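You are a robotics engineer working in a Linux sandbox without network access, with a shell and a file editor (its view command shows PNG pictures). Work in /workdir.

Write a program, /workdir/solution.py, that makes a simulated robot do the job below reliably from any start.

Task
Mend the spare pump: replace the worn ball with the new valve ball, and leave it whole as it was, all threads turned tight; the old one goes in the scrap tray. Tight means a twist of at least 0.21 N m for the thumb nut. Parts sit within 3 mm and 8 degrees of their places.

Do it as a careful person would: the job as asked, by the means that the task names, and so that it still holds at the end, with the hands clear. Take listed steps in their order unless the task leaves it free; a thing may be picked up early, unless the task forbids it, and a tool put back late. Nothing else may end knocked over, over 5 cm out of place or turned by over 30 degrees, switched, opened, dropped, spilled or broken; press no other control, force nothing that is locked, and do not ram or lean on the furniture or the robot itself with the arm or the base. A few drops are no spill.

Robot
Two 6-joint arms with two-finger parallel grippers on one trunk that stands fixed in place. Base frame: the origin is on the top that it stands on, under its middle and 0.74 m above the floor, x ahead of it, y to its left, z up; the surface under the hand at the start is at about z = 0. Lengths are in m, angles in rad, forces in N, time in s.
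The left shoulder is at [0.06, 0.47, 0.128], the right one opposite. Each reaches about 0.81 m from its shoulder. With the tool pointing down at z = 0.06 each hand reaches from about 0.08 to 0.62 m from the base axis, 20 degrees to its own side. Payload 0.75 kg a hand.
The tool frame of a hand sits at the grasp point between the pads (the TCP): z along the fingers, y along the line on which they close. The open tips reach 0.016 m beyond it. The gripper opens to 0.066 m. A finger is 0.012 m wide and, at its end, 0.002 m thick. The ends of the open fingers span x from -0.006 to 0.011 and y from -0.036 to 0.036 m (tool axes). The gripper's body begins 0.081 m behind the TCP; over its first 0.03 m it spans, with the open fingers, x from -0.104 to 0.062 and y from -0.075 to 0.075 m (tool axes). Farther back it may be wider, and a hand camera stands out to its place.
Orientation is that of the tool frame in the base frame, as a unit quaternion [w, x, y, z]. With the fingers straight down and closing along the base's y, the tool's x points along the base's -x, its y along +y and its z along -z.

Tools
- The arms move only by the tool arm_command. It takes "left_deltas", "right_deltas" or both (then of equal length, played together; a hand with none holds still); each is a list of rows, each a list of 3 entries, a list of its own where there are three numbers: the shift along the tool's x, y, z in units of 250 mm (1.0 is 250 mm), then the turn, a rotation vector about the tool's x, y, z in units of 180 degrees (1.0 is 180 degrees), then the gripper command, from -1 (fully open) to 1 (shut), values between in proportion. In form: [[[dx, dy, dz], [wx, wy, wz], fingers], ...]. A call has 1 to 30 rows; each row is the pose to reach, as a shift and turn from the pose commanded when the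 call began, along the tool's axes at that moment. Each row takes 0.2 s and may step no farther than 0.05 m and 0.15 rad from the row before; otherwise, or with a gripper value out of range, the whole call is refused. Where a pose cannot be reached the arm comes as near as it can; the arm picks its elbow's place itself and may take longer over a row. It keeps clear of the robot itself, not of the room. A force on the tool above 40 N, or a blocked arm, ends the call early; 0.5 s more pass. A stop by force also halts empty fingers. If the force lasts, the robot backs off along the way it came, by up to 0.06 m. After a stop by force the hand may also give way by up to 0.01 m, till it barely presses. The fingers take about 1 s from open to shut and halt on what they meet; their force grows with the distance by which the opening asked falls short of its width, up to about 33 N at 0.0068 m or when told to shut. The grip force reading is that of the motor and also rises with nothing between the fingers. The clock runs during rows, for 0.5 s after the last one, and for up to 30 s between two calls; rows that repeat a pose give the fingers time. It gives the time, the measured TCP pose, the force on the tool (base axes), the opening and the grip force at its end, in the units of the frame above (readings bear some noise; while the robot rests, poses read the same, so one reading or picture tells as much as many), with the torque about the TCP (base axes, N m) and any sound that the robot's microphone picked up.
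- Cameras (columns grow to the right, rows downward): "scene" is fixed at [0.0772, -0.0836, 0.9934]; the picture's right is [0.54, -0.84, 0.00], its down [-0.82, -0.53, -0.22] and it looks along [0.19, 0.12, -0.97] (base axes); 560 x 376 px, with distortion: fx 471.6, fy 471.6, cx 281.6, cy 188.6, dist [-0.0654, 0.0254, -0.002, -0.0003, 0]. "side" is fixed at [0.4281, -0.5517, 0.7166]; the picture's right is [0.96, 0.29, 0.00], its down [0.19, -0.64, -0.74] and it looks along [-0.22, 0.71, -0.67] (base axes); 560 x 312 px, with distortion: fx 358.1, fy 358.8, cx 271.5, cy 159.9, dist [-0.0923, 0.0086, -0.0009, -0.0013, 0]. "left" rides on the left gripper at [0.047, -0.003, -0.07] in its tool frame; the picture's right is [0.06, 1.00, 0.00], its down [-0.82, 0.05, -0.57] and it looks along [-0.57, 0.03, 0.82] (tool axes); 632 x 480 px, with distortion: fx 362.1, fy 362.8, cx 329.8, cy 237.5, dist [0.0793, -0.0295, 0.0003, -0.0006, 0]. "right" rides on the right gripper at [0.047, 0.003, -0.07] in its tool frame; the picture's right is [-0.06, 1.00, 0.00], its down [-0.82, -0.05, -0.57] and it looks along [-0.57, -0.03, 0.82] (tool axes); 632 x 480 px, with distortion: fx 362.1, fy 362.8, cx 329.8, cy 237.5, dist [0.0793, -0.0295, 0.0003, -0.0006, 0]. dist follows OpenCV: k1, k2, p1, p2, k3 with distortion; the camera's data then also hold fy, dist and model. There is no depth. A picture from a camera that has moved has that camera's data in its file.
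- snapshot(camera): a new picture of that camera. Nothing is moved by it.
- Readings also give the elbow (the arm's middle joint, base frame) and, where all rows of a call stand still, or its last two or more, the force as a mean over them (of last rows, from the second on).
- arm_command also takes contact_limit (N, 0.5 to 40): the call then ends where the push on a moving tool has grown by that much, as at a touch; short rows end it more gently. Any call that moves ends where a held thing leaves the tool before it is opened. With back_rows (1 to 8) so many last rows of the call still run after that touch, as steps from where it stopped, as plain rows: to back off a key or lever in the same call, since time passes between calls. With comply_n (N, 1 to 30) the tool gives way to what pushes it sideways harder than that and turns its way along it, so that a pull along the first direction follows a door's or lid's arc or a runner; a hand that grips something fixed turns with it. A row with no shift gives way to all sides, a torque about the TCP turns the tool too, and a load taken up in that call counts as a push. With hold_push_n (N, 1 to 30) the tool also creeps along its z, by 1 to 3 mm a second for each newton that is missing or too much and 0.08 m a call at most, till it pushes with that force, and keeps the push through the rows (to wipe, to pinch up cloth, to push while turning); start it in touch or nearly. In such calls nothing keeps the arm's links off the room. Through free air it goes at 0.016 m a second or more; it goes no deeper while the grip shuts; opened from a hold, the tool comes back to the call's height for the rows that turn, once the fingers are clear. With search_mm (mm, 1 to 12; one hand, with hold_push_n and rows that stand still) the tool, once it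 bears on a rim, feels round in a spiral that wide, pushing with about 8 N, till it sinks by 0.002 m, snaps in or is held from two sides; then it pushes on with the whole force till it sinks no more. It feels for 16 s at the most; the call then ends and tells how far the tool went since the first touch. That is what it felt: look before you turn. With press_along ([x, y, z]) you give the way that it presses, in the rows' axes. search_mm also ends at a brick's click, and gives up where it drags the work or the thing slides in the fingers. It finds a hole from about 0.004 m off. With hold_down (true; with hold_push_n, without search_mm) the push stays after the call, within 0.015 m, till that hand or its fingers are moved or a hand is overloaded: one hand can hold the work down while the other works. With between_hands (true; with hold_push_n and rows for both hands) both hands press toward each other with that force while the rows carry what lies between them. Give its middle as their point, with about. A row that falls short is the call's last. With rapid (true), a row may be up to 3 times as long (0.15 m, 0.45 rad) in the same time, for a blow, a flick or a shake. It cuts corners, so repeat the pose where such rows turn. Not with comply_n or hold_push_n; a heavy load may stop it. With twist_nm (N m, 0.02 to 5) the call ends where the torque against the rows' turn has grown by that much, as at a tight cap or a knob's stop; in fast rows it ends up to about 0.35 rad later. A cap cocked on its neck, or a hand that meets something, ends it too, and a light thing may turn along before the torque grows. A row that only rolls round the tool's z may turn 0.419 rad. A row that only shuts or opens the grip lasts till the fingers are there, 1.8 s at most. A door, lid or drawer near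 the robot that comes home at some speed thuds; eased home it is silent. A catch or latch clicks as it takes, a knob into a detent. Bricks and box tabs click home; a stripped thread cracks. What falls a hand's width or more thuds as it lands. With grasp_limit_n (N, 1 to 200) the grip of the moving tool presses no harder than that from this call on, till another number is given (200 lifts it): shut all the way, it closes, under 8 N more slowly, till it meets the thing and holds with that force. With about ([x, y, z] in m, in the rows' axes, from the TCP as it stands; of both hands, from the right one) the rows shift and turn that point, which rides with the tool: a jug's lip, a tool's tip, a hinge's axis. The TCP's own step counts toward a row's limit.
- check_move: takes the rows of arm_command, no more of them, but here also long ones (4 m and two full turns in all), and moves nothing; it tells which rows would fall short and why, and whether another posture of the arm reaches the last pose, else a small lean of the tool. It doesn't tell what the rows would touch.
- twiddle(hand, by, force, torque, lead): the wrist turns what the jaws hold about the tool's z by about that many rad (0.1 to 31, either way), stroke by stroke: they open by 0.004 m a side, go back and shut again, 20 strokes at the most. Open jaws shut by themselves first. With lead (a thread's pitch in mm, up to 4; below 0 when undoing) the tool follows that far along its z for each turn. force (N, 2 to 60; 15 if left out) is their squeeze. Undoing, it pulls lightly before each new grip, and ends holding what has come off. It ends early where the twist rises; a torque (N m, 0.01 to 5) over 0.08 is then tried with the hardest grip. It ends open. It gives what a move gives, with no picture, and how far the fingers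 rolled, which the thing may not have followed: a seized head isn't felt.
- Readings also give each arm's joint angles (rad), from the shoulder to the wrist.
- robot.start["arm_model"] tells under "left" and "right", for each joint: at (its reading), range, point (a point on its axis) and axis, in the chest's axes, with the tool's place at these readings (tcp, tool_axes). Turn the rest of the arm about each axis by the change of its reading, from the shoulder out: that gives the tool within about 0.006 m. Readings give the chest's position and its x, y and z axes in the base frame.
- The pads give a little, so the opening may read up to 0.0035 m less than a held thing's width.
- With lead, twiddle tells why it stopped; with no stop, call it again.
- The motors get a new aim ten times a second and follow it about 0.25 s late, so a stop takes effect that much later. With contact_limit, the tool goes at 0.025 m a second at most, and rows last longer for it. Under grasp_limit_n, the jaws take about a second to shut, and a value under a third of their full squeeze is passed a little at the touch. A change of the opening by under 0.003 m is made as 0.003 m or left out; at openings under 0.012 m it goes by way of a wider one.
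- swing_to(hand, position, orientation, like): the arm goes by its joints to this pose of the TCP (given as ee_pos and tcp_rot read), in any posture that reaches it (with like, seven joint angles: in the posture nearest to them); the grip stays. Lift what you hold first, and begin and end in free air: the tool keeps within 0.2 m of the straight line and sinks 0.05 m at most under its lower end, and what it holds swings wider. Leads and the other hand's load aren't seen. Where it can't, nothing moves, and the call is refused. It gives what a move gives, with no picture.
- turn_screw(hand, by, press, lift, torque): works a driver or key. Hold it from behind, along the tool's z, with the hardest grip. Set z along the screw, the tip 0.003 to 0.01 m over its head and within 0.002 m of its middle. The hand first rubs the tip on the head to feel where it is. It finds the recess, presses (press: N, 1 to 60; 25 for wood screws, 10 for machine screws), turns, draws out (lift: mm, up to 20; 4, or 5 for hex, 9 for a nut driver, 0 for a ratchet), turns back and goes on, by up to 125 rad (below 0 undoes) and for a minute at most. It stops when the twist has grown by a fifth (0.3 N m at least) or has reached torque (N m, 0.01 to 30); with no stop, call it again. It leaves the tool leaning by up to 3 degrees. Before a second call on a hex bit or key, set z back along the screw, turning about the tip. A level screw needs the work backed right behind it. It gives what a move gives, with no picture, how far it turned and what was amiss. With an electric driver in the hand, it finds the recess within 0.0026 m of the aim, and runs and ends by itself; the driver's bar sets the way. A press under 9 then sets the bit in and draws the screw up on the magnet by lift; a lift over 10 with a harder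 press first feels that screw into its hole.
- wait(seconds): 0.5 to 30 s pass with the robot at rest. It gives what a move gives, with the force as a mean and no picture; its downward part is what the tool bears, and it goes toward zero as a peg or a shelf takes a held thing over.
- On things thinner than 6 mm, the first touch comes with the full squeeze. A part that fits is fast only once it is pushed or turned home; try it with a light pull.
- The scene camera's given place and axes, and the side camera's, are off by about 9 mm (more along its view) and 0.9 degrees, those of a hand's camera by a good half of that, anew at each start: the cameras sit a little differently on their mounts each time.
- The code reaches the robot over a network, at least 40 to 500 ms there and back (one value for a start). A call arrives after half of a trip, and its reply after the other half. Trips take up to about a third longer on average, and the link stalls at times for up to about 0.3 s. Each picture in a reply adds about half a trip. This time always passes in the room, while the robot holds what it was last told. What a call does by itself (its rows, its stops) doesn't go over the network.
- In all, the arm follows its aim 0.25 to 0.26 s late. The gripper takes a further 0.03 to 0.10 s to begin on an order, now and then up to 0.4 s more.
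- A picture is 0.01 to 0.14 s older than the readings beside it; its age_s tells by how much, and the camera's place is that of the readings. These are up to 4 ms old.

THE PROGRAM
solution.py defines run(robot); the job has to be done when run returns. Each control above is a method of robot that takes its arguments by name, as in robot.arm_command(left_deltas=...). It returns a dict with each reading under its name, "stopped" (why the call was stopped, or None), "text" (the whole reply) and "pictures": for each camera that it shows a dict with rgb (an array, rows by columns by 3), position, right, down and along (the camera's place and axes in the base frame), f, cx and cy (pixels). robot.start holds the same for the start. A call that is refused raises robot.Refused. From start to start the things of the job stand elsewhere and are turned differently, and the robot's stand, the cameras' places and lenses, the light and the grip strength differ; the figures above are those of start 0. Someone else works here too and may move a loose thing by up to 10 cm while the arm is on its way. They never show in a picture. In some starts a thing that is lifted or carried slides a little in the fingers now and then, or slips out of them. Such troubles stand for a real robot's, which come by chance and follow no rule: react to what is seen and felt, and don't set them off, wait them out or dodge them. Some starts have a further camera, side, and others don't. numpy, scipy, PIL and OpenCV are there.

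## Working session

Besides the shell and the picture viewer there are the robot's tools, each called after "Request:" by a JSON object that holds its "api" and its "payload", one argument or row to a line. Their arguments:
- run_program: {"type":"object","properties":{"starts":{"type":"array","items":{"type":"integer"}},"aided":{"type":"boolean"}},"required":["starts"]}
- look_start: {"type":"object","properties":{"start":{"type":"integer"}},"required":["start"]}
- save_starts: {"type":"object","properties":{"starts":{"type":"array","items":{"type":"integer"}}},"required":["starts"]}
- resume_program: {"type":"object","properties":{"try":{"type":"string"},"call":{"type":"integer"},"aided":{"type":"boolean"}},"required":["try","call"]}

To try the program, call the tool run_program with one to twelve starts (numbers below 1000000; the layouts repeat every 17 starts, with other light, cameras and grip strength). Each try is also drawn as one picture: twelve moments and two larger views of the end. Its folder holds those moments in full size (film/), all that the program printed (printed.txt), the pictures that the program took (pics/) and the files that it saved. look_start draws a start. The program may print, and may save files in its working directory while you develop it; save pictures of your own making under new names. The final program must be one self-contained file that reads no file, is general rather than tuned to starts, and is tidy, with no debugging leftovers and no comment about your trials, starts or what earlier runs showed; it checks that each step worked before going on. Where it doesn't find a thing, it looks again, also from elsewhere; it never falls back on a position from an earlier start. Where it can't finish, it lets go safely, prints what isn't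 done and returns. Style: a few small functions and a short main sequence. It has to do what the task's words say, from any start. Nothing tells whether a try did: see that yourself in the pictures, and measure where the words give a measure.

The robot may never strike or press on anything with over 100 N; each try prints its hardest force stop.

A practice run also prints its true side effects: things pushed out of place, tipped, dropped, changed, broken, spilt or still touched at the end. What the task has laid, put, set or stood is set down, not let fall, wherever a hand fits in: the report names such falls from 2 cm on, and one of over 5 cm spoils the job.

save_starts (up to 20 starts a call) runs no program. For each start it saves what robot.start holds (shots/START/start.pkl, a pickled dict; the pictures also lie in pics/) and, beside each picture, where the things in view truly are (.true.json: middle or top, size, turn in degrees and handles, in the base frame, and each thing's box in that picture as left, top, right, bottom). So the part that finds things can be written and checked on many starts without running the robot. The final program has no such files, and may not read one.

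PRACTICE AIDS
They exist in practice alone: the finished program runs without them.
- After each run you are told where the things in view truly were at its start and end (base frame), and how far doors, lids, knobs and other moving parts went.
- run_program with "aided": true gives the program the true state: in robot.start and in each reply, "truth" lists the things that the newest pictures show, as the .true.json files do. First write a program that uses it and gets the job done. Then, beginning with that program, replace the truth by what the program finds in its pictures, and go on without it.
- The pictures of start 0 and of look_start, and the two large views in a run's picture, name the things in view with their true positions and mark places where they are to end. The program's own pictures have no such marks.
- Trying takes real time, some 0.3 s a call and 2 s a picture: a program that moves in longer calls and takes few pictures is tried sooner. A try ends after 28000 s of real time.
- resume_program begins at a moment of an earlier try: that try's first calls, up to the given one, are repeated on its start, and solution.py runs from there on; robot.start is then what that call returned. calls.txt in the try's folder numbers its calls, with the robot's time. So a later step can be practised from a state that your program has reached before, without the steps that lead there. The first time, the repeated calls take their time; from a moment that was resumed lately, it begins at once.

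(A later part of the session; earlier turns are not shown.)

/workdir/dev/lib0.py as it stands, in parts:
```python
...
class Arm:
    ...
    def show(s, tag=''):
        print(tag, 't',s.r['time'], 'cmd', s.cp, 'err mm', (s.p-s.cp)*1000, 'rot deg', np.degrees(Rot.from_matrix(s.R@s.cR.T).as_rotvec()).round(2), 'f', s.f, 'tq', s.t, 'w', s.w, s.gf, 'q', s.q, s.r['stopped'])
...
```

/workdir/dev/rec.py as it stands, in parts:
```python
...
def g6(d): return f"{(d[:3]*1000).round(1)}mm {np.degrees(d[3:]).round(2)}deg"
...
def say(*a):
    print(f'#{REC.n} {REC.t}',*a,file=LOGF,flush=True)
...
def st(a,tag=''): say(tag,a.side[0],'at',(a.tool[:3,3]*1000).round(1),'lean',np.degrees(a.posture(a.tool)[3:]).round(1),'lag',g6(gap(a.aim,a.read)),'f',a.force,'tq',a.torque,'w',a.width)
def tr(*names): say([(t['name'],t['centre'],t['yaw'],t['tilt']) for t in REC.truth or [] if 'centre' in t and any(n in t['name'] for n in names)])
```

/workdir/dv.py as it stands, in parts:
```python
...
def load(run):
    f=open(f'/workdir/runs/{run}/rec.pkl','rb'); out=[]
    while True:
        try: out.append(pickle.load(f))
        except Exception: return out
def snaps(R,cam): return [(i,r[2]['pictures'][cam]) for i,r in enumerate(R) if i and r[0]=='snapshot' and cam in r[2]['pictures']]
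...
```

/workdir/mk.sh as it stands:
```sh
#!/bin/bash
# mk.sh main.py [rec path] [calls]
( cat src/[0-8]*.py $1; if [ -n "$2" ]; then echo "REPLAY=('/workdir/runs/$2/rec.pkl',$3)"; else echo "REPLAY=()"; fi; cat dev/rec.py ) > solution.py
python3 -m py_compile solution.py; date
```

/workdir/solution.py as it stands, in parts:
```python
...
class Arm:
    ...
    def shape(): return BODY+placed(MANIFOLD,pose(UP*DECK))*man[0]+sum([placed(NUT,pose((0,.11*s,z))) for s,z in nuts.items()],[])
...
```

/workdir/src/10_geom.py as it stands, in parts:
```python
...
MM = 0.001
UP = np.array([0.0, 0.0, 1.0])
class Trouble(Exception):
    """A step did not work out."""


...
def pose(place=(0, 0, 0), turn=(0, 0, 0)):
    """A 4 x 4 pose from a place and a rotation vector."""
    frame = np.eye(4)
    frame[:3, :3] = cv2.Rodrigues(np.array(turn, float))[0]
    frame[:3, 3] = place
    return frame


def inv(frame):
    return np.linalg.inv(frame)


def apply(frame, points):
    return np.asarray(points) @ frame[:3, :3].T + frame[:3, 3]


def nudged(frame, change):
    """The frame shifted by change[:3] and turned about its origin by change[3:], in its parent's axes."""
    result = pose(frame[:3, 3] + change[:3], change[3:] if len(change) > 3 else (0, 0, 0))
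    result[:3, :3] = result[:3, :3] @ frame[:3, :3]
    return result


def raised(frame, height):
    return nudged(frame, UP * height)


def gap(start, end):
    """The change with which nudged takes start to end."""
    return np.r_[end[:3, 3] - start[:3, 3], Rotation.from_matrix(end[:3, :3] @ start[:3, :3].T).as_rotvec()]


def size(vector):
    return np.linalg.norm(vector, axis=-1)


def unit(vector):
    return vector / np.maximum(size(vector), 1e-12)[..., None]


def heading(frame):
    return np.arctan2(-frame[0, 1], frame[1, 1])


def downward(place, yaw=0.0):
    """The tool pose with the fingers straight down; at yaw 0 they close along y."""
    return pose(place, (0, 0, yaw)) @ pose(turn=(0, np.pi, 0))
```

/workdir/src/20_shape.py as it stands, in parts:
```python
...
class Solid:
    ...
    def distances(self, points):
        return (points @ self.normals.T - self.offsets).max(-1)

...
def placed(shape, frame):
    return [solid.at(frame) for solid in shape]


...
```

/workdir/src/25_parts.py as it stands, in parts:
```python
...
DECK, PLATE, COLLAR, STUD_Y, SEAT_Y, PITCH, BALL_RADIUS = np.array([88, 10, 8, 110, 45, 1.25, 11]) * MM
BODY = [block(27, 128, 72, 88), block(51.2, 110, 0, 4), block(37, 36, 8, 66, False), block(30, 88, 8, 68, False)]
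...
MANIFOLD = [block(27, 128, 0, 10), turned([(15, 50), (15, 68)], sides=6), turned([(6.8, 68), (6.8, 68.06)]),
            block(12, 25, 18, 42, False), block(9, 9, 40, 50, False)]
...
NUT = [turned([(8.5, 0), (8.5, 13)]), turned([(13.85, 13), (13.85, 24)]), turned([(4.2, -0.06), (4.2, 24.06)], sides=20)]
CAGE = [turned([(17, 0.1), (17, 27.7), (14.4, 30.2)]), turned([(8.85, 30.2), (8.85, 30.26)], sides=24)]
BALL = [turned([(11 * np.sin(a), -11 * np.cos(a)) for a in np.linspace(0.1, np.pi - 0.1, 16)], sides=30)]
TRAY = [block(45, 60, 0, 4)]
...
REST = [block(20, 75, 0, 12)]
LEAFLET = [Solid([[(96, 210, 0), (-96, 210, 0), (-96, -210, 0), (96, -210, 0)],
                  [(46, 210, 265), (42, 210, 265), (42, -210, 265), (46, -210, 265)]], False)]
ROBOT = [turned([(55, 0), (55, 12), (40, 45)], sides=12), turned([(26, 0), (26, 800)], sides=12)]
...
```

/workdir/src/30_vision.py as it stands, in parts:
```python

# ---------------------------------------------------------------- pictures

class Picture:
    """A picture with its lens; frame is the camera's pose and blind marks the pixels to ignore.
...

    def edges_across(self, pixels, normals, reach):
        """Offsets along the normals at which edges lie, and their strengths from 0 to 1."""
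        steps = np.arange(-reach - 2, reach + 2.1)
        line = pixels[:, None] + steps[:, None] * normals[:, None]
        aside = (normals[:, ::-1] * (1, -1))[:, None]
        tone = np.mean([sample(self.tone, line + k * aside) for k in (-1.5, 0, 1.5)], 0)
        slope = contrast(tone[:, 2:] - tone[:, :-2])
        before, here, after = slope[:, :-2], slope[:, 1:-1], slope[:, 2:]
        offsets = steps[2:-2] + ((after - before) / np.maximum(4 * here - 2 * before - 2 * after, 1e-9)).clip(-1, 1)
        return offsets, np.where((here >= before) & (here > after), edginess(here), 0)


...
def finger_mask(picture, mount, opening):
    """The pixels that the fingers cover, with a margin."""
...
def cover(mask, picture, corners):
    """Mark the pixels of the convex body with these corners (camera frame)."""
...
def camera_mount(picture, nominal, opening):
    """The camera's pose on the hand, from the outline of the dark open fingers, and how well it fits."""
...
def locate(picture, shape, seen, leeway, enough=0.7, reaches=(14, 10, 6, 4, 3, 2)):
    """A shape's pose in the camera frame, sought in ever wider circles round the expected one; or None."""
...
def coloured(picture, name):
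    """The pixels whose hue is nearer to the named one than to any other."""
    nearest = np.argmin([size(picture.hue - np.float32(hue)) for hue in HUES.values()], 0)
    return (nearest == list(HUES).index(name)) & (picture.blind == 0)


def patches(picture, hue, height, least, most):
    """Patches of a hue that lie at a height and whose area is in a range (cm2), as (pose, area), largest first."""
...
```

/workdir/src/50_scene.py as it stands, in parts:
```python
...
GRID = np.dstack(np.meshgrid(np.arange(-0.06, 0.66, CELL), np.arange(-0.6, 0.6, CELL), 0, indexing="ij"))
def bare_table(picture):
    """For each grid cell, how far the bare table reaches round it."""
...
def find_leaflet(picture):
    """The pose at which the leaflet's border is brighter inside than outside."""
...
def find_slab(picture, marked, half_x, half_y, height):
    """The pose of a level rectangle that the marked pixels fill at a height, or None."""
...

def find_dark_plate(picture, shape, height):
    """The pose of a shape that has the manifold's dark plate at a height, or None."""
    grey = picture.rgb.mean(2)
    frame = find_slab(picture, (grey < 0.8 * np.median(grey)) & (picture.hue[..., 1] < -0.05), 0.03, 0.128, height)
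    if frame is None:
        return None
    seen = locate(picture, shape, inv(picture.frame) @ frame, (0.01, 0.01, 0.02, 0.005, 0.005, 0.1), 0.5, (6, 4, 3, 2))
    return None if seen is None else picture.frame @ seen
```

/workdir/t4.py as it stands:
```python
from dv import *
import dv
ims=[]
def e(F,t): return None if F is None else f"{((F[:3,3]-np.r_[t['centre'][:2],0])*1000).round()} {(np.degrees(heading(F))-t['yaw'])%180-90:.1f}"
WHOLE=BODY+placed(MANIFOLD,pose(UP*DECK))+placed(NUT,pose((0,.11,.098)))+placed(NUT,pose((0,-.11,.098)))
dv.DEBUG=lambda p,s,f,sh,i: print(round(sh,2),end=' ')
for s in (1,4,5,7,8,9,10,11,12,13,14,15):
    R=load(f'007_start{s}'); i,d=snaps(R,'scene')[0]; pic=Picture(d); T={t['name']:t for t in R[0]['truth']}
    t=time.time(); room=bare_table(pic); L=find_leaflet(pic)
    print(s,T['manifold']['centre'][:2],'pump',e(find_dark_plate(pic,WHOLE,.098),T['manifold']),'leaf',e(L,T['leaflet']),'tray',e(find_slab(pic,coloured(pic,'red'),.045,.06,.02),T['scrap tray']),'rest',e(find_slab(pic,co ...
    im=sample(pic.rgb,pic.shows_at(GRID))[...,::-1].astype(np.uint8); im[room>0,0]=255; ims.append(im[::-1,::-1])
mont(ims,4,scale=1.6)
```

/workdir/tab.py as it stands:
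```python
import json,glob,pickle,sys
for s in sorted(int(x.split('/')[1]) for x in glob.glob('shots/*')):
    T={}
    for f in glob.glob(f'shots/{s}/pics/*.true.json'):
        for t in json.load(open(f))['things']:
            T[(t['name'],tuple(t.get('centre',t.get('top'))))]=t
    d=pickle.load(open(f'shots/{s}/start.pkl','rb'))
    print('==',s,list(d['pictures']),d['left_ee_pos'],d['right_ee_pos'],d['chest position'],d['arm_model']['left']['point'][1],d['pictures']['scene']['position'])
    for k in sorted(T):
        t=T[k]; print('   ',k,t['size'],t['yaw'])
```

```bash
cd /workdir; python3 - <<'E'
s=open('src/50_scene.py').read()
i=s.index('def find_dark_plate')
s=s[:i]+'''def find_plate(picture, shape, height):
    """The pose of a shape that has the manifold's slate grey plate at a height, or None."""
    grey = picture.rgb.mean(2)
    slate = (picture.hue[..., 1] < -0.04) & (picture.hue[..., 0] > -0.15) & (grey > 0.45 * np.median(grey))
    frame = find_slab(picture, slate | coloured(picture, "brass"), 0.027, 0.128, height)
    if frame is None:
        return None
    seen = locate(picture, shape, inv(picture.frame) @ frame, (0.01, 0.01, 0.01, 0.005, 0.005, 0.1), 0.6, (4, 3, 2, 2))
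    return None if seen is None else picture.frame @ seen
'''
open('src/50_scene.py','w').write(s)
E
sed -i 's/find_dark_plate/find_plate/' t4.py; python3 t4.py; python3 tab.py | grep -E "==|manifold|valve|scrap tray" | head -68 | awk '/==/{printf "\n%s ",$2; next}{match($0,/\(-?[0-9].*\)\)/); printf "%s ", substr($0,RSTART,RLENGTH)}'
```

```text
0.9 1 [0.285, -0.04] pump [-4. 18. 17.] -0.1 leaf [ 5. 22.  0.] -2.0 tray [ 3. 20.  0.] 1.0 rest [-0. 15.  0.] 2.0 1.5
0.83 4 [0.235, 0.01] pump [-4.  3.  3.] 0.7 leaf [4. 7. 0.] -1.0 tray [-3.  7.  0.] 2.0 rest [-0.  5.  0.] 2.0 1.5
0.84 5 [0.185, 0.06] pump [-5.  5. 11.] 0.2 leaf [ 3. 11.  0.] -1.0 tray [2. 7. 0.] 1.0 rest [-0.  0.  0.] 2.0 1.5
0.82 7 [0.285, -0.04] pump [-13. -18.  16.] -1.1 leaf [ -5. -22.   0.] -1.0 tray [ -7. -18.   0.] -2.0 rest [-15. -25.   0.] -2.0 1.5
0.81 8 [0.235, 0.01] pump [-6. 17.  7.] -0.0 leaf [-1. 20.  0.] -2.0 tray [-6. 23.  0.] -1.0 rest [-5. 20.  0.] 2.0 1.5
0.82 9 [0.185, 0.06] pump [-3.  8. -1.] 0.3 leaf [ 5. 12.  0.] 0.0 tray [-0.  8.  0.] 1.0 rest [-5.  5.  0.] 2.0 1.5
0.81 10 [0.285, -0.04] pump [ -0.   0. -13.] -0.6 leaf [-0.  2.  0.] -2.0 tray [-2. -2.  0.] -1.0 rest [-5. 10.  0.] 2.0 1.6
0.81 11 [0.285, -0.04] pump [-0. -4.  7.] -1.4 leaf [  4. -11.   0.] -2.0 tray [ 8. -5.  0.] -2.0 rest [-5. -5.  0.] -2.0 1.5
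0.83 12 [0.185, -0.04] pump [ 13.  12. -11.] 0.3 leaf [18. 17.  0.] -1.0 tray [11. 18.  0.] 1.0 rest [10. 20.  0.] 2.0 1.5
0.8 13 [0.235, 0.06] pump [-0.  4. -9.] -0.3 leaf [7. 2. 0.] 0.0 tray [1. 6. 0.] 1.0 rest [-0.  5.  0.] 2.0 1.6
0.81 14 [0.185, -0.04] pump [-8.  7.  3.] -1.0 leaf [-5.  7.  0.] -2.0 tray [-1.  8.  0.] -1.0 rest [-10.  10.   0.] -2.0 1.5
0.77 15 [0.135, 0.01] pump [ 22.  12. -22.] -0.4 leaf [18.  2.  0.] -3.0 tray [21.  2.  0.] 2.0 rest [10. 15.  0.] 2.0 1.5

0 (0.285, 0.01, 0.122)) (0.26, 0.187, 0.015)) (0.373, 0.061, 0.011)) 
1 (0.285, -0.04, 0.122)) (0.372, 0.185, 0.015)) (0.384, -0.111, 0.011)) 
2 (0.285, -0.04, 0.122)) (0.321, 0.213, 0.015)) (0.379, 0.056, 0.011)) 
3 (0.285, -0.04, 0.122)) (0.32, 0.238, 0.015)) (0.195, -0.158, 0.011)) 
4 (0.235, 0.01, 0.122)) (0.293, 0.223, 0.015)) (0.393, 0.041, 0.011)) 
5 (0.185, 0.06, 0.122)) (0.313, 0.113, 0.015)) (0.137, -0.198, 0.011)) 
6 (0.235, 0.01, 0.122)) (0.324, 0.236, 0.015)) (0.38, -0.078, 0.011)) 
7 (0.285, -0.04, 0.122)) (0.282, 0.188, 0.015)) (0.472, -0.304, 0.011)) 
8 (0.235, 0.01, 0.122)) (0.271, 0.222, 0.015)) (0.36, 0.009, 0.011)) 
9 (0.185, 0.06, 0.122)) (0.325, 0.072, 0.015)) (0.326, -0.143, 0.011)) 
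10 (0.285, -0.04, 0.122)) (0.392, 0.197, 0.015)) (0.447, -0.164, 0.011)) 
11 (0.285, -0.04, 0.122)) (0.322, 0.16, 0.015)) (0.175, -0.164, 0.011)) 
12 (0.185, -0.04, 0.122)) (0.299, 0.252, 0.015)) (0.29, -0.055, 0.011)) 
13 (0.235, 0.06, 0.122)) (0.304, 0.279, 0.015)) (0.09, -0.025, 0.011)) 
14 (0.185, -0.04, 0.122)) (0.166, 0.222, 0.015)) (0.298, -0.094, 0.011)) 
15 (0.135, 0.01, 0.122)) (0.084, 0.193, 0.015)) (0.274, 0.118, 0.011)) 
16 (0.185, -0.04, 0.122)) (0.214, 0.192, 0.015)) (0.267, -0.15, 0.011)) Traceback (most recent call last):
  File "/workdir/tab.py", line 10, in <module>
    t=T[k]; print('   ',k,t['size'],t['yaw'])
            ~~~~~^^^^^^^^^^^^^^^^^^^^^^^^^^^^
BrokenPipeError: [Errno 32] Broken pipe
```

```bash
cd /workdir; cat > src/40_arm.py <<'E'


# ---------------------------------------------------------------- the arms

WIDE, WRIST, STRETCH, CRUISE, ROLL = 0.066, 0.2, 0.596, 0.225, 2.9


def hand_points(opening):
    """Points on the fingers, the camera, the gripper's body and the wrist, in the tool frame."""
    finger = np.linspace([(8, 2, 16), (-3, 2, 16), (8, 0, 16), (-3, 0, 16)],
                         [(21, 34, -55), (-27, 34, -55), (21, 5, -55), (-27, 5, -55)], 8)
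    finger = finger.reshape(-1, 3) + (0, opening / MM / 2, 0)
    boxes = (np.mgrid[25:72:3j, -22:22:3j, -58:-57], np.mgrid[-104:62:8j, -75:75:7j, -111:-81:2j],
             np.mgrid[-55:55:3j, -55:55:3j, -240:-140:4j])
    return np.vstack([finger, finger * (1, -1, 1), *(box.reshape(3, -1).T for box in boxes)]) * MM


class Arm:
    """One arm. aim is the commanded pose of its tool, read what the motors tell, tool where it truly is.

    load is the part in its fingers and hold that part's pose in the tool frame.
    """

    def __init__(self, robot, side):
        self.robot, self.side, self.sign = robot, side, 1 if side == "left" else -1
        self.shoulder = np.add(robot.start["arm_model"][side]["point"][1], robot.start["chest position"])
        self.mount = (pose((0.047, -0.0029 * self.sign, -0.07), (0, 0, -0.06 * self.sign))
                      @ pose(turn=(0, -np.radians(35), 0)) @ pose(turn=(0, 0, np.pi / 2)))
        self.home = downward(self.shoulder * (1, 0.9, 0) + (0.22, 0, 0.27))
        self.error = np.zeros((2, 3))
        self.opening, self.cast, self.load, self.hold = WIDE, None, None, np.eye(4)
        self.note(robot.start)
        self.aim, self.unsure = self.read, True

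    def note(self, reply):
        turn = Rotation.from_quat(np.roll(reply[self.side + "_tcp_rot"], -1)).as_rotvec()
        self.read = pose(reply[self.side + "_ee_pos"], turn)
        self.force = np.array(reply[self.side + "_force"])
        self.torque = np.array(reply[self.side + "_ft_torque"])
        self.width = reply[self.side + "_gripper_width"]
        self.joints = reply[self.side + "_joint angles"]
        self.stopped = reply["stopped"]

    def bearing(self, place):
        return np.arctan2(place[1] - self.shoulder[1], place[0] - self.shoulder[0])

    def plane(self, frame):
        """The axes that turn with the arm; the error of the readings is kept in these."""
        return pose(turn=UP * self.bearing(frame[:3, 3]))[:3, :3]

    def error_at(self, frame):
        return (self.error @ self.plane(frame).T).ravel()

    @property
    def tool(self):
        return nudged(self.read, self.error_at(self.read))

    @tool.setter
    def tool(self, frame):
        self.error = gap(self.read, frame).reshape(2, 3) @ self.plane(frame)

    def posture(self, frame):
        """A tool pose as place, lean (2) and the wrist's roll from the middle of its range."""
        axis = np.cross(-UP, frame[:3, 2])
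        lean = unit(axis) * np.arctan2(size(axis), -frame[2, 2])
        roll = heading(pose(turn=-lean) @ frame) - self.bearing(frame[:3, 3])
        return np.r_[frame[:3, 3], lean[:2], (roll + np.pi) % (2 * np.pi) - np.pi]

    def frame(self, posture):
        return nudged(downward(posture[:3], posture[5] + self.bearing(posture)), np.r_[0, 0, 0, posture[3:5], 0])

    def stretch(self, frame):
        return size(frame[:3, 3] - WRIST * frame[:3, 2] - self.shoulder)

    def reaches(self, goal):
        return 0.22 < self.stretch(nudged(goal, -self.error_at(goal))) < STRETCH

    def within_reach(self, frame):
        """The pose, leaned as far as it takes for the arm to reach it."""
        axis = unit(np.cross(frame[:3, 2], frame[:3, 3] - self.shoulder))
        for _ in range(150):
            if self.stretch(frame) <= STRETCH:
                return frame
            frame = nudged(frame, np.r_[0, 0, 0, 0.008 * axis])
        raise Trouble(f"the {self.side} arm does not reach {frame[:3, 3].round(2)}")

    def path(self, start, goals):
        """Poses from start through the goals, each no more than a row from the last."""
        frames = []
        for a, b in itertools.pairwise(map(self.posture, [start, *goals])):
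            turn = size((b - a)[3:5]) + abs(b[5] + self.bearing(b) - a[5] - self.bearing(a))
            count = int(max(size((b - a)[:3]) / 0.04, turn / 0.13) + 0.999)
            frames += [self.within_reach(self.frame(p)) for p in np.linspace(a, b, count + 1)[1:]]
        return frames

    def send(self, changes, **options):
        """Play rows of shifts and turns in the tool's axes."""
        rows = [[list(change[:3] / 0.25), list(change[3:] / np.pi), 1 - 2 * self.opening / WIDE] for change in changes]
        self.note(self.robot.arm_command(**{self.side + "_deltas": rows}, **options))
        if self.stopped:
            changes = np.linspace([np.zeros(6), *changes[:-1]], changes, 30).reshape(-1, 6)
        aims = [self.aim @ pose(change[:3], change[3:]) for change in (changes if self.stopped else changes[-1:])]
        self.aim = min(aims, key=lambda aim: size(gap(aim, self.read) * (1, 1, 1, 0.2, 0.2, 0.2)))
        lag = gap(self.read, self.aim)
        astray = size(lag[:3]) > 0.04 or size(lag[3:]) > 0.15
        self.aim = self.read if astray else self.aim
        self.unsure = self.unsure or astray or bool(self.stopped)

    def play(self, frames, **options):
        """Command these poses one after the other."""
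        rows = [self.aim]
        for frame in frames:
            start, change = rows[-1], gap(rows[-1], frame)
            count = int(max(size(change[:3]) / 0.048, size(change[3:]) / 0.145)) + 1
            rows += [nudged(start, change * (k + 1) / count) for k in range(count)]
        for first in range(1, len(rows), 20):
            self.send([gap(np.eye(4), inv(self.aim) @ row) for row in rows[first:first + 20]], **options)
            if self.load and not self.holding():
                part = self.unload()
                raise Mishap(f"the {part.name} slipped out of the fingers")
            if self.stopped:
                raise Mishap(f"the {self.side} arm was stopped: {self.stopped}")

    def move(self, *goals):
        """Take the true tool through the goals; it comes to rest a few millimetres off."""
        self.play(self.path(self.aim, [nudged(goal, -self.error_at(goal)) for goal in goals]))

    def travel(self, goal):
        """Go up, across and down, or straight to a goal close by."""
        away = gap(self.tool, goal)
        height = CRUISE if size(away[:2]) > 0.02 or size(away[3:]) > 0.3 else 0
        self.move(*(raised(frame, max(0, height - frame[2, 3])) for frame in (self.tool, goal)), goal)

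    def go_home(self):
        """Get out of the way; after a stop, a swing on the spot makes the commanded pose known again."""
        if size(gap(self.tool, self.home)[:3]) > 0.05:
            self.travel(self.home)
        if self.unsure:
            turn = np.roll(Rotation.from_matrix(self.home[:3, :3]).as_quat(), 1)
            self.note(self.robot.swing_to(hand=self.side, position=list(self.home[:3, 3]), orientation=list(turn),
                                          like=list(self.joints)))
            self.aim, self.unsure = self.home, False

    def miss(self, goal):
        """How far the load, or the empty tool, is from where it would be with the tool at the goal."""
        return gap(self.tool @ self.hold, goal @ self.hold)

    def nudge(self, change):
        self.play([self.within_reach(nudged(self.aim @ self.hold, change) @ inv(self.hold))])

    def settle(self, goal, across=0.8 * MM, upright=1.5 * MM, tries=8):
        """Work off what the joints' friction has left between the tool and the goal."""
        for _ in range(tries):
            miss = self.miss(goal)
            st(self, 'settle ' + g6(miss))  #D
            if size(miss[:2]) < across and abs(miss[2]) < upright and abs(miss[5]) < 8 * across:
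                break
            self.nudge(miss * (0.9, 0.9, 0.8 * (abs(miss[2]) > upright / 2), 0, 0, 0.9))

    def lower(self, goal, beyond):
        """Sink along the upright through the goal till the load is borne, or is that far beyond the goal."""
        stall = 0.0
        while stall < 4.5 * MM and self.miss(goal)[2] < beyond:
            height = self.read[2, 3]
            self.nudge(np.r_[self.miss(goal)[:2] * 0.8 * (stall < MM), -3 * MM])
            stall = max(0.0, stall + 3 * MM - 2 * (height - self.read[2, 3]))
            st(self, 'lower ' + g6(self.miss(goal)))  #D
        return stall >= 4.5 * MM

    def lift(self, height):
        """Draw the load straight up in small steps; False where it is held fast."""
        start, aim, force = self.tool, self.aim, self.force[2]
        self.nudge(UP * max(0.0, self.read[2, 3] - self.aim[2, 3]))
        for _ in range(40):
            miss = self.miss(start)
            st(self, 'lift ' + g6(miss))  #D
            if -miss[2] > height:
                return True
            if force - self.force[2] > 14:
                break
            self.nudge(np.r_[miss[:2] * 0.8, 4 * MM if -miss[2] < 3 * MM else 7 * MM])
        self.play([aim])
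        return False

    def grip(self, opening, **options):
        self.opening = opening
        self.send([np.zeros(6)], **options)

    def holding(self):
        return self.width > self.opening + 2 * MM

    def unload(self):
        part, self.load = self.load, None
        part.frame, self.hold = self.tool @ self.hold, np.eye(4)
        return part

    def roll_to(self, roll, rise=0.0, step=0.415, **options):
        """Turn about the tool's own axis."""
        angle = roll - self.posture(self.aim)[5]
        self.send(np.linspace(np.zeros(6), (0, 0, -rise, 0, 0, -angle), int(abs(angle) / step) + 2)[1:], **options)

    def look(self):
        picture = Picture(self.robot.snapshot(camera=self.side)["pictures"][self.side], self.cast)
        picture.frame = self.tool @ self.mount
        picture.blind = finger_mask(picture, self.mount, self.width)
        return picture

    def calibrate(self):
        picture = Picture(self.robot.snapshot(camera=self.side)["pictures"][self.side])
        self.mount, share = camera_mount(picture, self.mount, self.width)
        self.cast = picture.cast
        return share
E
python3 - <<'E'
s=open('/workdir/src/10_geom.py').read()
s=s.replace('''    """A step did not work out."""
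''','''    """The job cannot go on."""


class Mishap(Trouble):
    """A step did not work out and may be tried again."""
''')
s=s.replace('''def gap(start''','''def backed(tool, distance):
    return tool @ pose(-UP * distance)


def gap(start''')
open('/workdir/src/10_geom.py','w').write(s)
s=open('/workdir/src/30_vision.py').read()
s=s.replace('''    def edges_across(''','''    def mask(self, shape, margin=0):
        """The pixels that a shape given in the base frame covers."""
        mask = np.zeros_like(self.blind)
        for solid in shape:
            cover(mask, self, apply(inv(self.frame), solid.corners))
        return cv2.dilate(mask, np.ones((2 * margin + 1,) * 2))

    def without(self, shape, margin=4):
        """The same picture with a shape's pixels ignored as well."""
        other = copy.copy(self)
        other.blind = self.blind | self.mask(shape, margin)
        return other

    def edges_across(''')
open('/workdir/src/30_vision.py','w').write(s)
E
cat > src/60_bench.py <<'E'


# ---------------------------------------------------------------- what the robot knows of the bench

class Part:
    """A loose part: place is where it belongs on the pump, frame where it lies, fitted whether it is on the pump.

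    Gripped, its origin is depth beyond the TCP; lifted by entry from its place, it is clear of its neighbours.
    """

    def __init__(self, name, shape, y, z, depth, width, entry, hue=None):
        self.name, self.shape, self.hue = name, shape, hue
        self.depth, self.width, self.entry = depth * MM, width * MM, entry * MM
        self.place, self.frame, self.fitted = pose((0, y, z)), None, True
        self.shut, self.open = self.width - 10 * MM, self.width + 12 * MM
        self.foot = BALL_RADIUS if shape is BALL else 0.0

    def solids(self):
        return placed(self.shape, self.frame)


class Bench:
    """The arms, the pump with its parts and the things round it."""

    def __init__(self, robot):
        self.robot = robot
        self.arms = [Arm(robot, side) for side in ("left", "right")]
        self.nuts = [Part(arm.side + " nut", NUT, arm.sign * STUD_Y, DECK + PLATE, 24, 27, 15, "brass")
                     for arm in self.arms]
        self.cages = [Part(arm.side + " cage", CAGE, arm.sign * SEAT_Y, DECK + COLLAR, 29, 34, 23) for arm in self.arms]
        self.manifold = Part("manifold", MANIFOLD, 0, DECK, 66, 30, 38)
        self.worn_ball = Part("worn ball", BALL, 0, DECK + 20 * MM, 8.5, 22, 3, "wood")
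        self.new_ball = Part("new ball", BALL, 0, DECK + 20 * MM, 8.5, 22, 3, "green")
        self.new_ball.fitted = False
        self.parts = [*self.nuts, *self.cages, self.manifold, self.worn_ball, self.new_ball]
        self.pump = self.tray = self.rest = self.leaflet = None
        self.scene_error = np.zeros(3)

    def assembly(self, but=None):
        """The pump as it stands now."""
        return sum((part.solids() for part in self.parts if part.fitted and part is not but and part.frame is not None),
                   placed(BODY, self.pump))

    def obstacles(self, but=None):
        things = [(LEAFLET, self.leaflet), (TRAY, self.tray), (REST, self.rest)]
        things += [(part.shape, part.frame) for part in self.parts if not part.fitted and part is not but]
        return sum((placed(*thing) for thing in things if thing[1] is not None), ROBOT + self.assembly(but))

    def make_way(self, arm=None):
        for other in self.arms:
            if other is not arm:
                other.go_home()

    def overview(self, camera="scene"):
        """A picture from a fixed camera, with the arms out of the way."""
        self.make_way()
        picture = Picture(self.robot.snapshot(camera=camera)["pictures"][camera])
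        picture.frame = nudged(picture.frame, -self.scene_error * (camera == "scene"))
        return picture

    def stand_pump(self, frame):
        self.pump = pose(frame[:3, 3] * (1, 1, 0), UP * heading(frame))
        for part in (*self.nuts, *self.cages, self.manifold):
            part.frame = self.pump @ part.place

    def sight(self, arm, picture=None, leeway=(0.008, 0.05), but=None):
        """Learn from a picture of the pump where the tool truly is."""
        picture = picture or arm.look()
        hidden = placed(arm.load.shape, arm.tool @ arm.hold) if arm.load else but.solids() if but else []
        seen = locate(picture.without(hidden), placed(self.assembly(but), inv(arm.tool)), inv(arm.mount),
                      np.repeat(leeway, 3), 0.66)
        if seen is None:
            raise Mishap(f"the {arm.side} hand's camera does not make out the pump")
        arm.tool = arm.tool @ inv(arm.mount @ seen)
        picture.frame = arm.tool @ arm.mount
        say('err', arm.side, g6(arm.error.ravel()))  #D
        return picture

    def plan(self, part, frame, arms, hold=None):
        """The arm and tool pose that hold a part at this pose with most room round the hand."""
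        round_part = part.shape is not MANIFOLD
        leans = np.radians([0, 12, -12, 24, -24, 36, -36, 48]) if part.shape is BALL else [0]
        hold = inv(downward(UP * part.depth)) if hold is None else hold
        obstacles, points, best = self.obstacles(part), hand_points(part.open), (np.inf, None, None)
        for yaw, lean in itertools.product(np.radians(np.arange(0, 360, 15 if round_part else 360)), leans):
            tool = frame @ pose(turn=UP * yaw) @ pose(turn=(0, -lean, 0)) @ inv(hold)
            able = [arm for arm in arms if arm.reaches(backed(tool, 0.04)) and abs(arm.posture(tool)[5]) < 2.7 - abs(lean)]
            if able:
                room = np.min([solid.distances(apply(tool, points)) for solid in obstacles], 0)
                crowding = np.exp(-room / (7 * MM)).sum()
                for arm in able:
                    cost = crowding + 2 * abs(lean) + 0.3 * abs(arm.posture(tool)[5]) + 8 * arm.stretch(tool)
                    best = min(best, (cost, arm, tool), key=lambda entry: entry[0])
        if best[1] is None:
            raise Trouble(f"no hand reaches the {part.name}")
        say('plan', part.name, best[1].side, round(best[0], 2), np.degrees(best[1].posture(best[2])[3:]).round())  #D
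        return best[1:]
E
cat > src/70_steps.py <<'E'


# ---------------------------------------------------------------- finding things

def survey(bench):
    """Set up the cameras and find the pump and the things round it."""
    picture = bench.overview()
    for arm in bench.arms:
        arm.calibrate()
    bench.stand_pump(np.eye(4))
    seen = find_plate(picture, bench.assembly(), DECK + PLATE)
    bench.stand_pump(seen)
    arm = bench.arms[0]
    arm.travel(bench.pump @ downward((0, STUD_Y, CRUISE)))
    bench.sight(arm, leeway=(0.02, 0.06))
    bench.stand_pump(nudged(bench.pump, -arm.error_at(arm.read)[:3]))
    arm.error[0, :2] = 0
    bench.scene_error = gap(bench.pump, seen)[:3]
    picture.frame = nudged(picture.frame, -bench.scene_error)
    bench.leaflet = find_leaflet(picture)
    take_stock(bench, picture)


def take_stock(bench, picture):
    """Note where the tray, the ball rest and a loose new ball are, and where the table is bare."""
    picture = picture.without(placed(LEAFLET, bench.leaflet) + bench.assembly(), 1)
    bench.room = bare_table(picture)
    bench.tray = find_slab(picture, coloured(picture, "red"), 0.045, 0.06, 0.02)
    bench.rest = find_slab(picture, coloured(picture, "wood"), 0.02, 0.075, 0.01)
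    if not bench.new_ball.fitted:
        for frame, _ in patches(picture, "green", BALL_RADIUS, 1.5, 10)[:1]:
            bench.new_ball.frame = raised(frame, BALL_RADIUS)


def measure(picture, part, frame, leeway):
    """A part's pose from a picture, sought round the given one; or None."""
    shift, tilt = leeway
    turns = [1e-4] * 3 if part.shape is BALL else [tilt, tilt, 0.1 if part.shape is MANIFOLD else 1e-4]
    seen = locate(picture, part.shape, inv(picture.frame) @ frame, [shift] * 3 + turns)
    return None if seen is None else picture.frame @ seen


def spot(bench, arm, part):
    """Look where a part is thought to be and note where it is; False where it does not show."""
    picture = bench.sight(arm) if part.fitted else arm.look()
    frame = measure(picture, part, part.frame, (0.003, 0.005) if part.fitted else (0.01, 0.025))
    if frame is not None:
        part.frame = frame
    cmp('spot', bench, part, frame)  #D
    return frame is not None


def search(bench, part):
    raise Trouble(f"the {part.name} is nowhere to be seen")


def check_hold(arm):
    """See how the load sits in the fingers."""
    picture = arm.look()
    frame = measure(picture, arm.load, arm.tool @ arm.hold, (0.003, 0.08))
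    if frame is None:
        raise Mishap(f"the {arm.load.name} has shifted in the fingers")
    say('hold', g6(gap(arm.hold, inv(arm.tool) @ frame)), (inv(arm.tool) @ frame)[:3, 2:].T.ravel())  #D
    arm.hold = inv(arm.tool) @ frame
    return picture


def find_worn_ball(bench):
    """Look down into both cages; returns the one whose ball is not green."""
    arm, tool = bench.plan(bench.manifold, bench.pump @ bench.manifold.place, bench.arms)
    bench.make_way(arm)
    arm.opening = WIDE
    arm.travel(raised(tool, 0.05))
    picture = bench.sight(arm)
    redness = [np.median(picture.hue[picture.mask(cage.solids()[1:]) & picture.mask(
        placed(BALL, raised(cage.frame, 12 * MM))) > 0, 0]) for cage in bench.cages]
    say('redness', redness)  #D
    if min(redness) > -0.2 or max(redness) < 0:
        raise Mishap("the worn ball cannot be told from the sound one")
    cage = bench.cages[np.argmax(redness)]
    for ball in (bench.worn_ball, bench.new_ball):
        ball.place[1, 3] = cage.place[1, 3]
    bench.worn_ball.frame = bench.pump @ bench.worn_ball.place
    return cage


# ---------------------------------------------------------------- handling parts

def reach_for(bench, part, arms):
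    """Bring the open fingers round a part, looking at it on the way; returns the arm."""
    for _ in range(6):
        arm, tool = bench.plan(part, part.frame, arms)
        grasp, expected = inv(part.frame) @ tool, part.frame
        bench.make_way(arm)
        arm.opening = part.open
        for distance in (0.06, 0.032):
            arm.travel(backed(part.frame @ grasp, distance))
            if not spot(bench, arm, part):
                search(bench, part)
                break
            if size(gap(expected, part.frame)[:3]) > 0.02:
                break
        else:
            arm.settle(backed(part.frame @ grasp, 0.02), 1.5 * MM, 8 * MM)
            arm.nudge(arm.miss(backed(part.frame @ grasp, 0.005)))
            arm.settle(part.frame @ grasp)
            return arm
    raise Mishap(f"the hand does not get to the {part.name}")


def lift_off(arm, part):
    """Grip a part and draw it clear; False where it is held fast."""
    arm.grip(part.shut)
    st(arm, 'grip')  #D
    if not arm.holding():
        raise Mishap(f"the fingers missed the {part.name}")
    arm.load, arm.hold = part, inv(arm.tool) @ part.frame
    fitted, part.fitted = part.fitted, False
    if not arm.lift(part.place[2, 3] + part.entry + 2 * MM - part.frame[2, 3] if fitted else 2 * MM):
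        arm.unload().fitted = fitted
        return False
    if part.shape is BALL:
        arm.hold[:3, :3] = downward(UP)[:3, :3]
    return True


def pick_up(bench, part, arms):
    arm = reach_for(bench, part, arms)
    if not lift_off(arm, part):
        raise Mishap(f"the {part.name} is stuck")
    return arm


def let_go(arm):
    """Open the fingers round the load and draw back."""
    arm.nudge(UP * 5 * MM)
    part = arm.unload()
    arm.grip(part.open)
    st(arm, 'open')  #D
    arm.move(backed(arm.tool, 0.06))


def set_down(bench, arm, frame):
    """Put the load down at a pose, by touch."""
    part = arm.load
    check_hold(arm)
    _, tool = bench.plan(part, frame, [arm], arm.hold)
    frame = tool @ arm.hold
    arm.travel(raised(tool, 0.035))
    check_hold(arm)
    tool = frame @ inv(arm.hold)
    arm.nudge(arm.miss(raised(tool, 0.012)))
    if not arm.lower(tool, 0.025):
        raise Mishap(f"nothing bears the {part.name}")
    let_go(arm)
    part.frame = pose((*part.frame[:2, 3], frame[2, 3]), UP * heading(part.frame))
    cmp('down', bench, part, part.frame)  #D


def free_place(bench, arm, part):
    """A pose for a part on bare table on the arm's side."""
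    room = bench.room
    if part.shape is MANIFOLD:
        room = cv2.erode(room, np.ones((1, 45)))
    span = size(GRID[..., :2] - arm.shoulder[:2])
    wish = bench.pump[:3, 3] + (0, arm.sign * 0.2, 0)
    score = np.minimum(room, 0.075) - 0.1 * size(GRID - wish) - np.maximum(np.abs(span - 0.36), 0.12)
    place = GRID.reshape(-1, 3)[score.argmax()]
    say('free', place, room.ravel()[score.argmax()])  #D
    return pose(place + UP * part.foot)


def take_off(bench, part):
    """Take a part off the pump and stand it on the table."""
    arm = unscrew(bench, part) if part.shape is NUT else pick_up(bench, part, bench.arms)
    set_down(bench, arm, free_place(bench, arm, part))
    take_stock(bench, bench.overview())


def scrap(bench, ball):
    arm = pick_up(bench, ball, bench.arms[:1])
    set_down(bench, arm, raised(bench.tray, 4 * MM + BALL_RADIUS))


def put_on(bench, part, short=0.0):
    """Bring a part to its place on the pump, or that far short of it."""
    arm = pick_up(bench, part, [bench.arms[bench.nuts.index(part)]] if part.shape is NUT else bench.arms)
    check_hold(arm)
    _, tool = bench.plan(part, bench.pump @ part.place, [arm], arm.hold)
    frame = tool @ arm.hold
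    arm.travel(raised(tool, part.entry + 0.03))
    for height, leeway in ((0.012, (0.004, 0.03)), (0.004, (0.002, 0.01))):
        bench.sight(arm, check_hold(arm), leeway)
        tool = frame @ inv(arm.hold)
        cmp('held', bench, part, arm.tool @ arm.hold)  #D
        arm.nudge(arm.miss(raised(tool, part.entry + height)))
    arm.settle(raised(tool, part.entry + 0.003), 0.4 * MM, 2 * MM)
    bench.sight(arm, check_hold(arm), leeway)  #D
    cmp('held', bench, part, arm.tool @ arm.hold)  #D
    arm.lower(tool, 0.008)
    if -arm.miss(tool)[2] > short + 3 * MM:
        arm.look()  #D
        cmp('stuck', bench, part, arm.tool @ arm.hold)  #D
        arm.send(np.zeros((5, 6)), hold_push_n=5, search_mm=4)
        st(arm, 'searched ' + g6(arm.miss(tool)))  #D
        arm.aim, arm.unsure = arm.read, True
    let_go(arm)
    part.fitted, part.frame = True, raised(bench.pump @ part.place, short)
    spot(bench, arm, part)


# ---------------------------------------------------------------- the nuts

def stroke(arm, nut, way, squeeze, **options):
    """Turn a nut by the wrist's whole range: off (way 1) or on (way -1)."""
    arm.grip(nut.open - 2 * MM)
    arm.roll_to(-way * ROLL)
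    arm.settle(pose(nut.frame[:3, 3] * (1, 1, 0) + UP * (nut.place[2, 3] + 28 * MM))
               @ pose(-arm.tool[:3, 3]) @ arm.tool, 1.2 * MM, 2 * MM, 2)
    arm.grip(nut.shut, grasp_limit_n=squeeze)
    arm.roll_to(way * ROLL, **options)
    st(arm, 'stroke')  #D
    nut.frame = raised(nut.frame, (arm.posture(arm.read)[5] + way * ROLL) / (2 * np.pi) * PITCH)


def unscrew(bench, nut):
    """Turn a nut till it lifts off its stud; returns the arm that holds it."""
    arm = reach_for(bench, nut, [bench.arms[bench.nuts.index(nut)]])
    for _ in range(14):
        stroke(arm, nut, 1, 200)
        if nut.frame[2, 3] - nut.place[2, 3] > THREAD - 0.6 * MM:
            nut.frame[2, 3] = nut.place[2, 3] + THREAD
            if lift_off(arm, nut):
                return arm
    raise Mishap(f"the {nut.name} does not come off")


def screw_on(bench, nut):
    put_on(bench, nut, THREAD)
    arm = reach_for(bench, nut, [bench.arms[bench.nuts.index(nut)]])
    for _ in range(10):
        stroke(arm, nut, -1, 10, twist_nm=0.1)
        arm.look()  #D
        tr('nut')  #D
        if arm.stopped:
            break
    arm.grip(nut.open - 2 * MM)
    arm.roll_to(0.5)
    arm.grip(nut.shut, grasp_limit_n=200)
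    st(arm, 'hard')  #D
    for _ in range(12):
        arm.roll_to(arm.posture(arm.aim)[5] - 0.015)
        st(arm, 'tight')  #D
        if arm.torque[2] > 0.35:
            break
    arm.grip(nut.open)
    arm.move(backed(arm.tool, 0.06))
    spot(bench, arm, nut)
E
sed -i 's/^DECK, PLATE, COLLAR.*/DECK, PLATE, COLLAR, STUD_Y, SEAT_Y = np.array([88, 10, 8, 110, 45]) * MM\nTHREAD, PITCH, BALL_RADIUS = np.array([8, 1.25, 11]) * MM/' src/25_parts.py
cat > dev/m1.py <<'E'


def run(robot):
    bench = Bench(robot)
    survey(bench)
    for part in (*bench.nuts, bench.manifold):
        take_off(bench, part)
    cage = find_worn_ball(bench)
    take_off(bench, cage)
    scrap(bench, bench.worn_ball)
    for part in (bench.new_ball, cage, bench.manifold):
        put_on(bench, part)
    for nut in bench.nuts:
        screw_on(bench, nut)
    bench.make_way()
E
cat >> dev/rec.py <<'E'
def cmp(tag,bench,part,frame):
    if frame is None: return say(tag,part.name,'NOT SEEN')
    rel=inv(bench.pump)@frame; txt=f"{(rel[:3,3]*1000).round(1)} tilt {np.degrees(rel[:2,2]).round(1)} yaw {np.degrees(heading(rel)):.1f}"
    if REC.truth:
        c=[t for t in REC.start['truth'] if t['name']=='manifold'][0]['centre']; c=np.array([c[0],c[1],0])
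        T=[(np.array(t['centre'])-c,t['tilt']) for t in REC.truth if 'centre' in t and part.name.split()[-1]==t['name'].split()[-1]]
        if T: t=min(T,key=lambda t:size(t[0]-rel[:3,3])); txt+=f" true {(t[0]*1000).round()} {t[1]}"
    say(tag,part.name,txt)
E
python3 -c "
import pickle
s=pickle.load(open('shots/0/start.pkl','rb')); print(list(s))"; ./mk.sh dev/m1.py
```

```text
['stopped', 'text', 'time', 'left_ee_pos', 'left_tcp_rot', 'left_force', 'left_ft_torque', 'left_gripper_width', 'left_grip_force', 'left_joint angles', 'left_elbow', 'right_ee_pos', 'right_tcp_rot', 'right_force', 'right_ft_torque', 'right_gripper_width', 'right_grip_force', 'right_joint angles', 'right_elbow', 'chest position', 'chest axes', 'pictures', 'arm_model']
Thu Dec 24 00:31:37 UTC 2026
```

```bash
cd /workdir; cat > mock.py <<'E'
import sys,pickle,numpy as np
import solution as S
from dv import load,snaps
class Fake:
    Refused=KeyError
    def __init__(s,run):
        R=load(run); s.start=dict(R[0]); s.P={c:snaps(R,c)[0][1] for c in ('scene','left','right')}; s.r={k:v for k,v in s.start.items() if k not in('pictures','truth')}; s.r['text']=''
        s.T={h:S.pose(s.r[h+'_ee_pos'],S.Rotation.from_quat(np.roll(s.r[h+'_tcp_rot'],-1)).as_rotvec()) for h in('left','right')}
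    def rep(s,h):
        s.r[h+'_ee_pos']=s.T[h][:3,3]; s.r[h+'_tcp_rot']=np.roll(S.Rotation.from_matrix(s.T[h][:3,:3]).as_quat(),1); return dict(s.r)
    def snapshot(s,camera): return dict(pictures={camera:s.P[camera]})
    def swing_to(s,hand,position,orientation,like):
        s.T[hand]=S.pose(position,S.Rotation.from_quat(np.roll(orientation,-1)).as_rotvec()); return s.rep(hand)
    def arm_command(s,left_deltas=None,right_deltas=None,**kw):
        h='left' if left_deltas else 'right'; rows=left_deltas or right_deltas; d,w,g=rows[-1]; assert len(rows)<=30 and -1<=g<=1
        s.r['time']=round(s.r['time']+.7+.2*len(rows),1)
        s.T[h]=s.T[h]@S.pose(np.array(d)*.25,np.array(w)*np.pi); o=(1-g)*.033; s.r[h+'_gripper_width']=o+(.007 if o<.03 else 0); return s.rep(h)
loc=S.locate
S.locate=lambda p,sh,seen,*a: loc(p,sh,seen,*a) if p.rgb.shape[1]!=632 else seen
def lower(s,goal,beyond): s.move(goal); return True
S.Arm.lower=lower
fw=S.find_worn_ball
def fw2(b):
    try: return fw(b)
    except S.Mishap: pass
    cage=b.cages[1]
    for ball in (b.worn_ball,b.new_ball): ball.place[1,3]=cage.place[1,3]
    b.worn_ball.frame=b.pump@b.worn_ball.place; return cage
S.find_worn_ball=fw2
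S.pickle=type('P',(),dict(dump=staticmethod(lambda *a:0)))
import os; os.chdir('/tmp')
for n in sys.argv[1:]:
    S.run(Fake(f'007_start{n}')); os.system("grep -E 'plan|free' log.txt | cut -d' ' -f3- | tr '\n' ';'; tail -1 log.txt")
E
time python3 mock.py 1 13 15
```

```text
plan left nut left 7.74 [ -0.  -0. -15.];free [0.21 0.18 0.  ] 0.07696899;plan left nut left 3.55 [  0.   0. -86.];plan right nut right 7.49 [ 0. -0. 18.];free [ 0.245 -0.25   0.   ] 0.074922495;plan right nut right 2.88 [ -0.   0. -52.];plan manifold right 6.15 [ -0.  -0. -64.];free [ 0.135 -0.155  0.   ] 0.07398449;plan manifold right 3.24 [ -0.   0. -77.];plan manifold right 6.15 [ -0.  -0. -64.];plan right cage right 6.14 [ 0. -0. -1.];free [ 0.245 -0.25   0.   ] 0.074922495;plan right cage right 6.97 [  0.  -0. -50.];plan worn ball left 10.97 [-10.  -6.   7.];plan worn ball left 9.73 [ 0.  0. 20.];plan new ball right 5.56 [ -1.  12. -43.];plan new ball right 8.79 [-0.  0. -1.];plan right cage right 7.01 [ -0.  -0. -50.];plan right cage right 5.99 [-0.  0. -1.];plan manifold right 3.24 [ -0.  -0. -77.];plan manifold right 6.08 [  0.   0. -64.];plan left nut left 3.53 [ -0.   0. -87.];plan left nut left 7.33 [ -0.  -0. -15.];plan left nut left 5.65 [ -0.  -0. -15.];plan right nut right 2.87 [ -0.  -0. -50.];plan right nut right 7.07 [-0.  0. 18.];plan right nut right 5.4 [ 0. -0. 18.];#450 588.4 arm_command ['']
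plan left nut left 7.05 [ -0.  -0. -16.];free [0.13 0.24 0.  ] 0.07795349;plan left nut left 2.55 [  0.   0. -45.];plan right nut right 7.82 [ 0. -0.  7.];free [ 0.2  -0.16  0.  ] 0.074999996;plan right nut right 3.44 [  0.   0. -72.];plan manifold left 5.75 [-0. -0. 66.];free [0.105 0.19  0.   ] 0.055;plan manifold left 3.13 [ 0. -0. 81.];plan manifold left 5.75 [-0. -0. 66.];plan right cage left 6.33 [-0. -0. -6.];free [0.13 0.24 0.  ] 0.07795349;plan right cage left 14.67 [  0.  -0. -92.];plan worn ball left 9.7 [-0. -0. -6.];plan worn ball left 9.42 [  0.   0. -30.];plan new ball right 5.56 [47. 10. 15.];plan new ball right 9.41 [-0. -0.  4.];plan right cage left 15.34 [ -0.   0. -77.];plan right cage left 6.18 [ 0. -0. -6.];plan manifold left 3.15 [ 0. -0. 81.];plan manifold left 5.67 [ 0. -0. 66.];plan left nut left 2.55 [ -0.   0. -47.];plan left nut left 6.63 [ -0.  -0. -16.];plan left nut left 4.96 [ -0.  -0. -16.];plan right nut right 3.43 [ -0.  -0. -81.];plan right nut right 7.4 [ 0. -0.  7.];plan right nut right 5.73 [ 0. -0.  7.];#452 600.2 arm_command ['']
plan left nut left 7.03 [-0. -0. -2.];free [0.25  0.275 0.   ] 0.074922495;plan left nut left 2.49 [0. 0. 4.];plan right nut right 7.32 [ 0. -0. -1.];free [ 0.125 -0.18   0.   ] 0.07598449;plan right nut right 5.11 [ 0. -0. 75.];plan manifold left 5.92 [-0. -0. 77.];free [0.29 0.4  0.  ] 0.07592249;plan manifold left 2.31 [ 0. -0. 17.];plan manifold left 5.92 [-0. -0. 77.];plan right cage right 6.12 [ 0. -0. -3.];free [ 0.125 -0.18   0.   ] 0.07598449;plan right cage right 7.73 [ 0. -0. 73.];plan worn ball left 9.83 [-0. -0.  3.];plan worn ball left 9.62 [-11.  -5.  14.];plan new ball left 6.67 [-32. -17.  -6.];plan new ball left 9.22 [ 0. -0.  3.];plan right cage right 7.8 [ 0.  0. 73.];plan right cage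 right 5.97 [ 0. -0. -3.];plan manifold left 2.31 [ 0. -0. 17.];plan manifold left 5.85 [ 0. -0. 77.];plan left nut left 2.45 [-0. -0.  1.];plan left nut left 6.61 [ 0.  0. -2.];plan left nut left 4.95 [-0. -0. -2.];plan right nut right 4.44 [ 0.  0. 73.];plan right nut right 6.91 [ 0.  0. -1.];plan right nut right 5.24 [ 0. -0. -1.];#453 594.1 arm_command ['']
wall 9 cpu 9 00:32:00
wall 9 cpu 18 00:32:09
wall 9 cpu 28 00:32:18
real	0m27.740s
user	0m26.744s
sys	0m0.905s
```

```bash
cd /workdir; sed -i 's/crowding + 2 \* abs(lean)/crowding + 6 * abs(lean)/' src/60_bench.py; python3 - <<'E'
s=open('/workdir/src/70_steps.py').read()
s=s.replace('''    bench.room = bare_table(picture)
''','').replace('''            bench.new_ball.frame = raised(frame, BALL_RADIUS)
''','''            bench.new_ball.frame = raised(frame, BALL_RADIUS)
    bench.room = bare_table(picture.without(bench.obstacles(), 0))
''')
open('/workdir/src/70_steps.py','w').write(s)
E
./mk.sh dev/m1.py; python3 mock.py 13 | cut -c1-900
```

```text
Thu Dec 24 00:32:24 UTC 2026
plan left nut left 7.05 [ -0.  -0. -16.];free [0.13 0.24 0.  ] 0.07795349;plan left nut left 2.55 [  0.   0. -45.];plan right nut right 7.82 [ 0. -0.  7.];free [ 0.2  -0.16  0.  ] 0.074999996;plan right nut right 3.44 [  0.   0. -72.];plan manifold left 5.75 [-0. -0. 66.];free [0.08 0.21 0.  ] 0.035;plan manifold left 2.86 [ 0. -0. 86.];plan manifold left 5.75 [-0. -0. 66.];plan right cage left 6.33 [-0. -0. -6.];free [0.3  0.43 0.  ] 0.074999996;plan right cage left 2.14 [-0.  0. -6.];plan worn ball left 9.7 [-0. -0. -6.];plan worn ball left 9.42 [  0.   0. -30.];plan new ball right 8.91 [47. 10. 15.];plan new ball right 9.41 [-0. -0.  4.];plan right cage left 2.14 [-0. -0. -6.];plan right cage left 6.18 [-0.  0. -6.];plan manifold left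 2.86 [ 0. -0. 86.];plan manifold left 5.67 [ 0. -0. 66.];plan left nut left 2.55 [ -0.   0. -47.];plan left nut left 6.63 [  0.   0. -16.];plan left nut
wall 9 cpu 10 00:32:34
```

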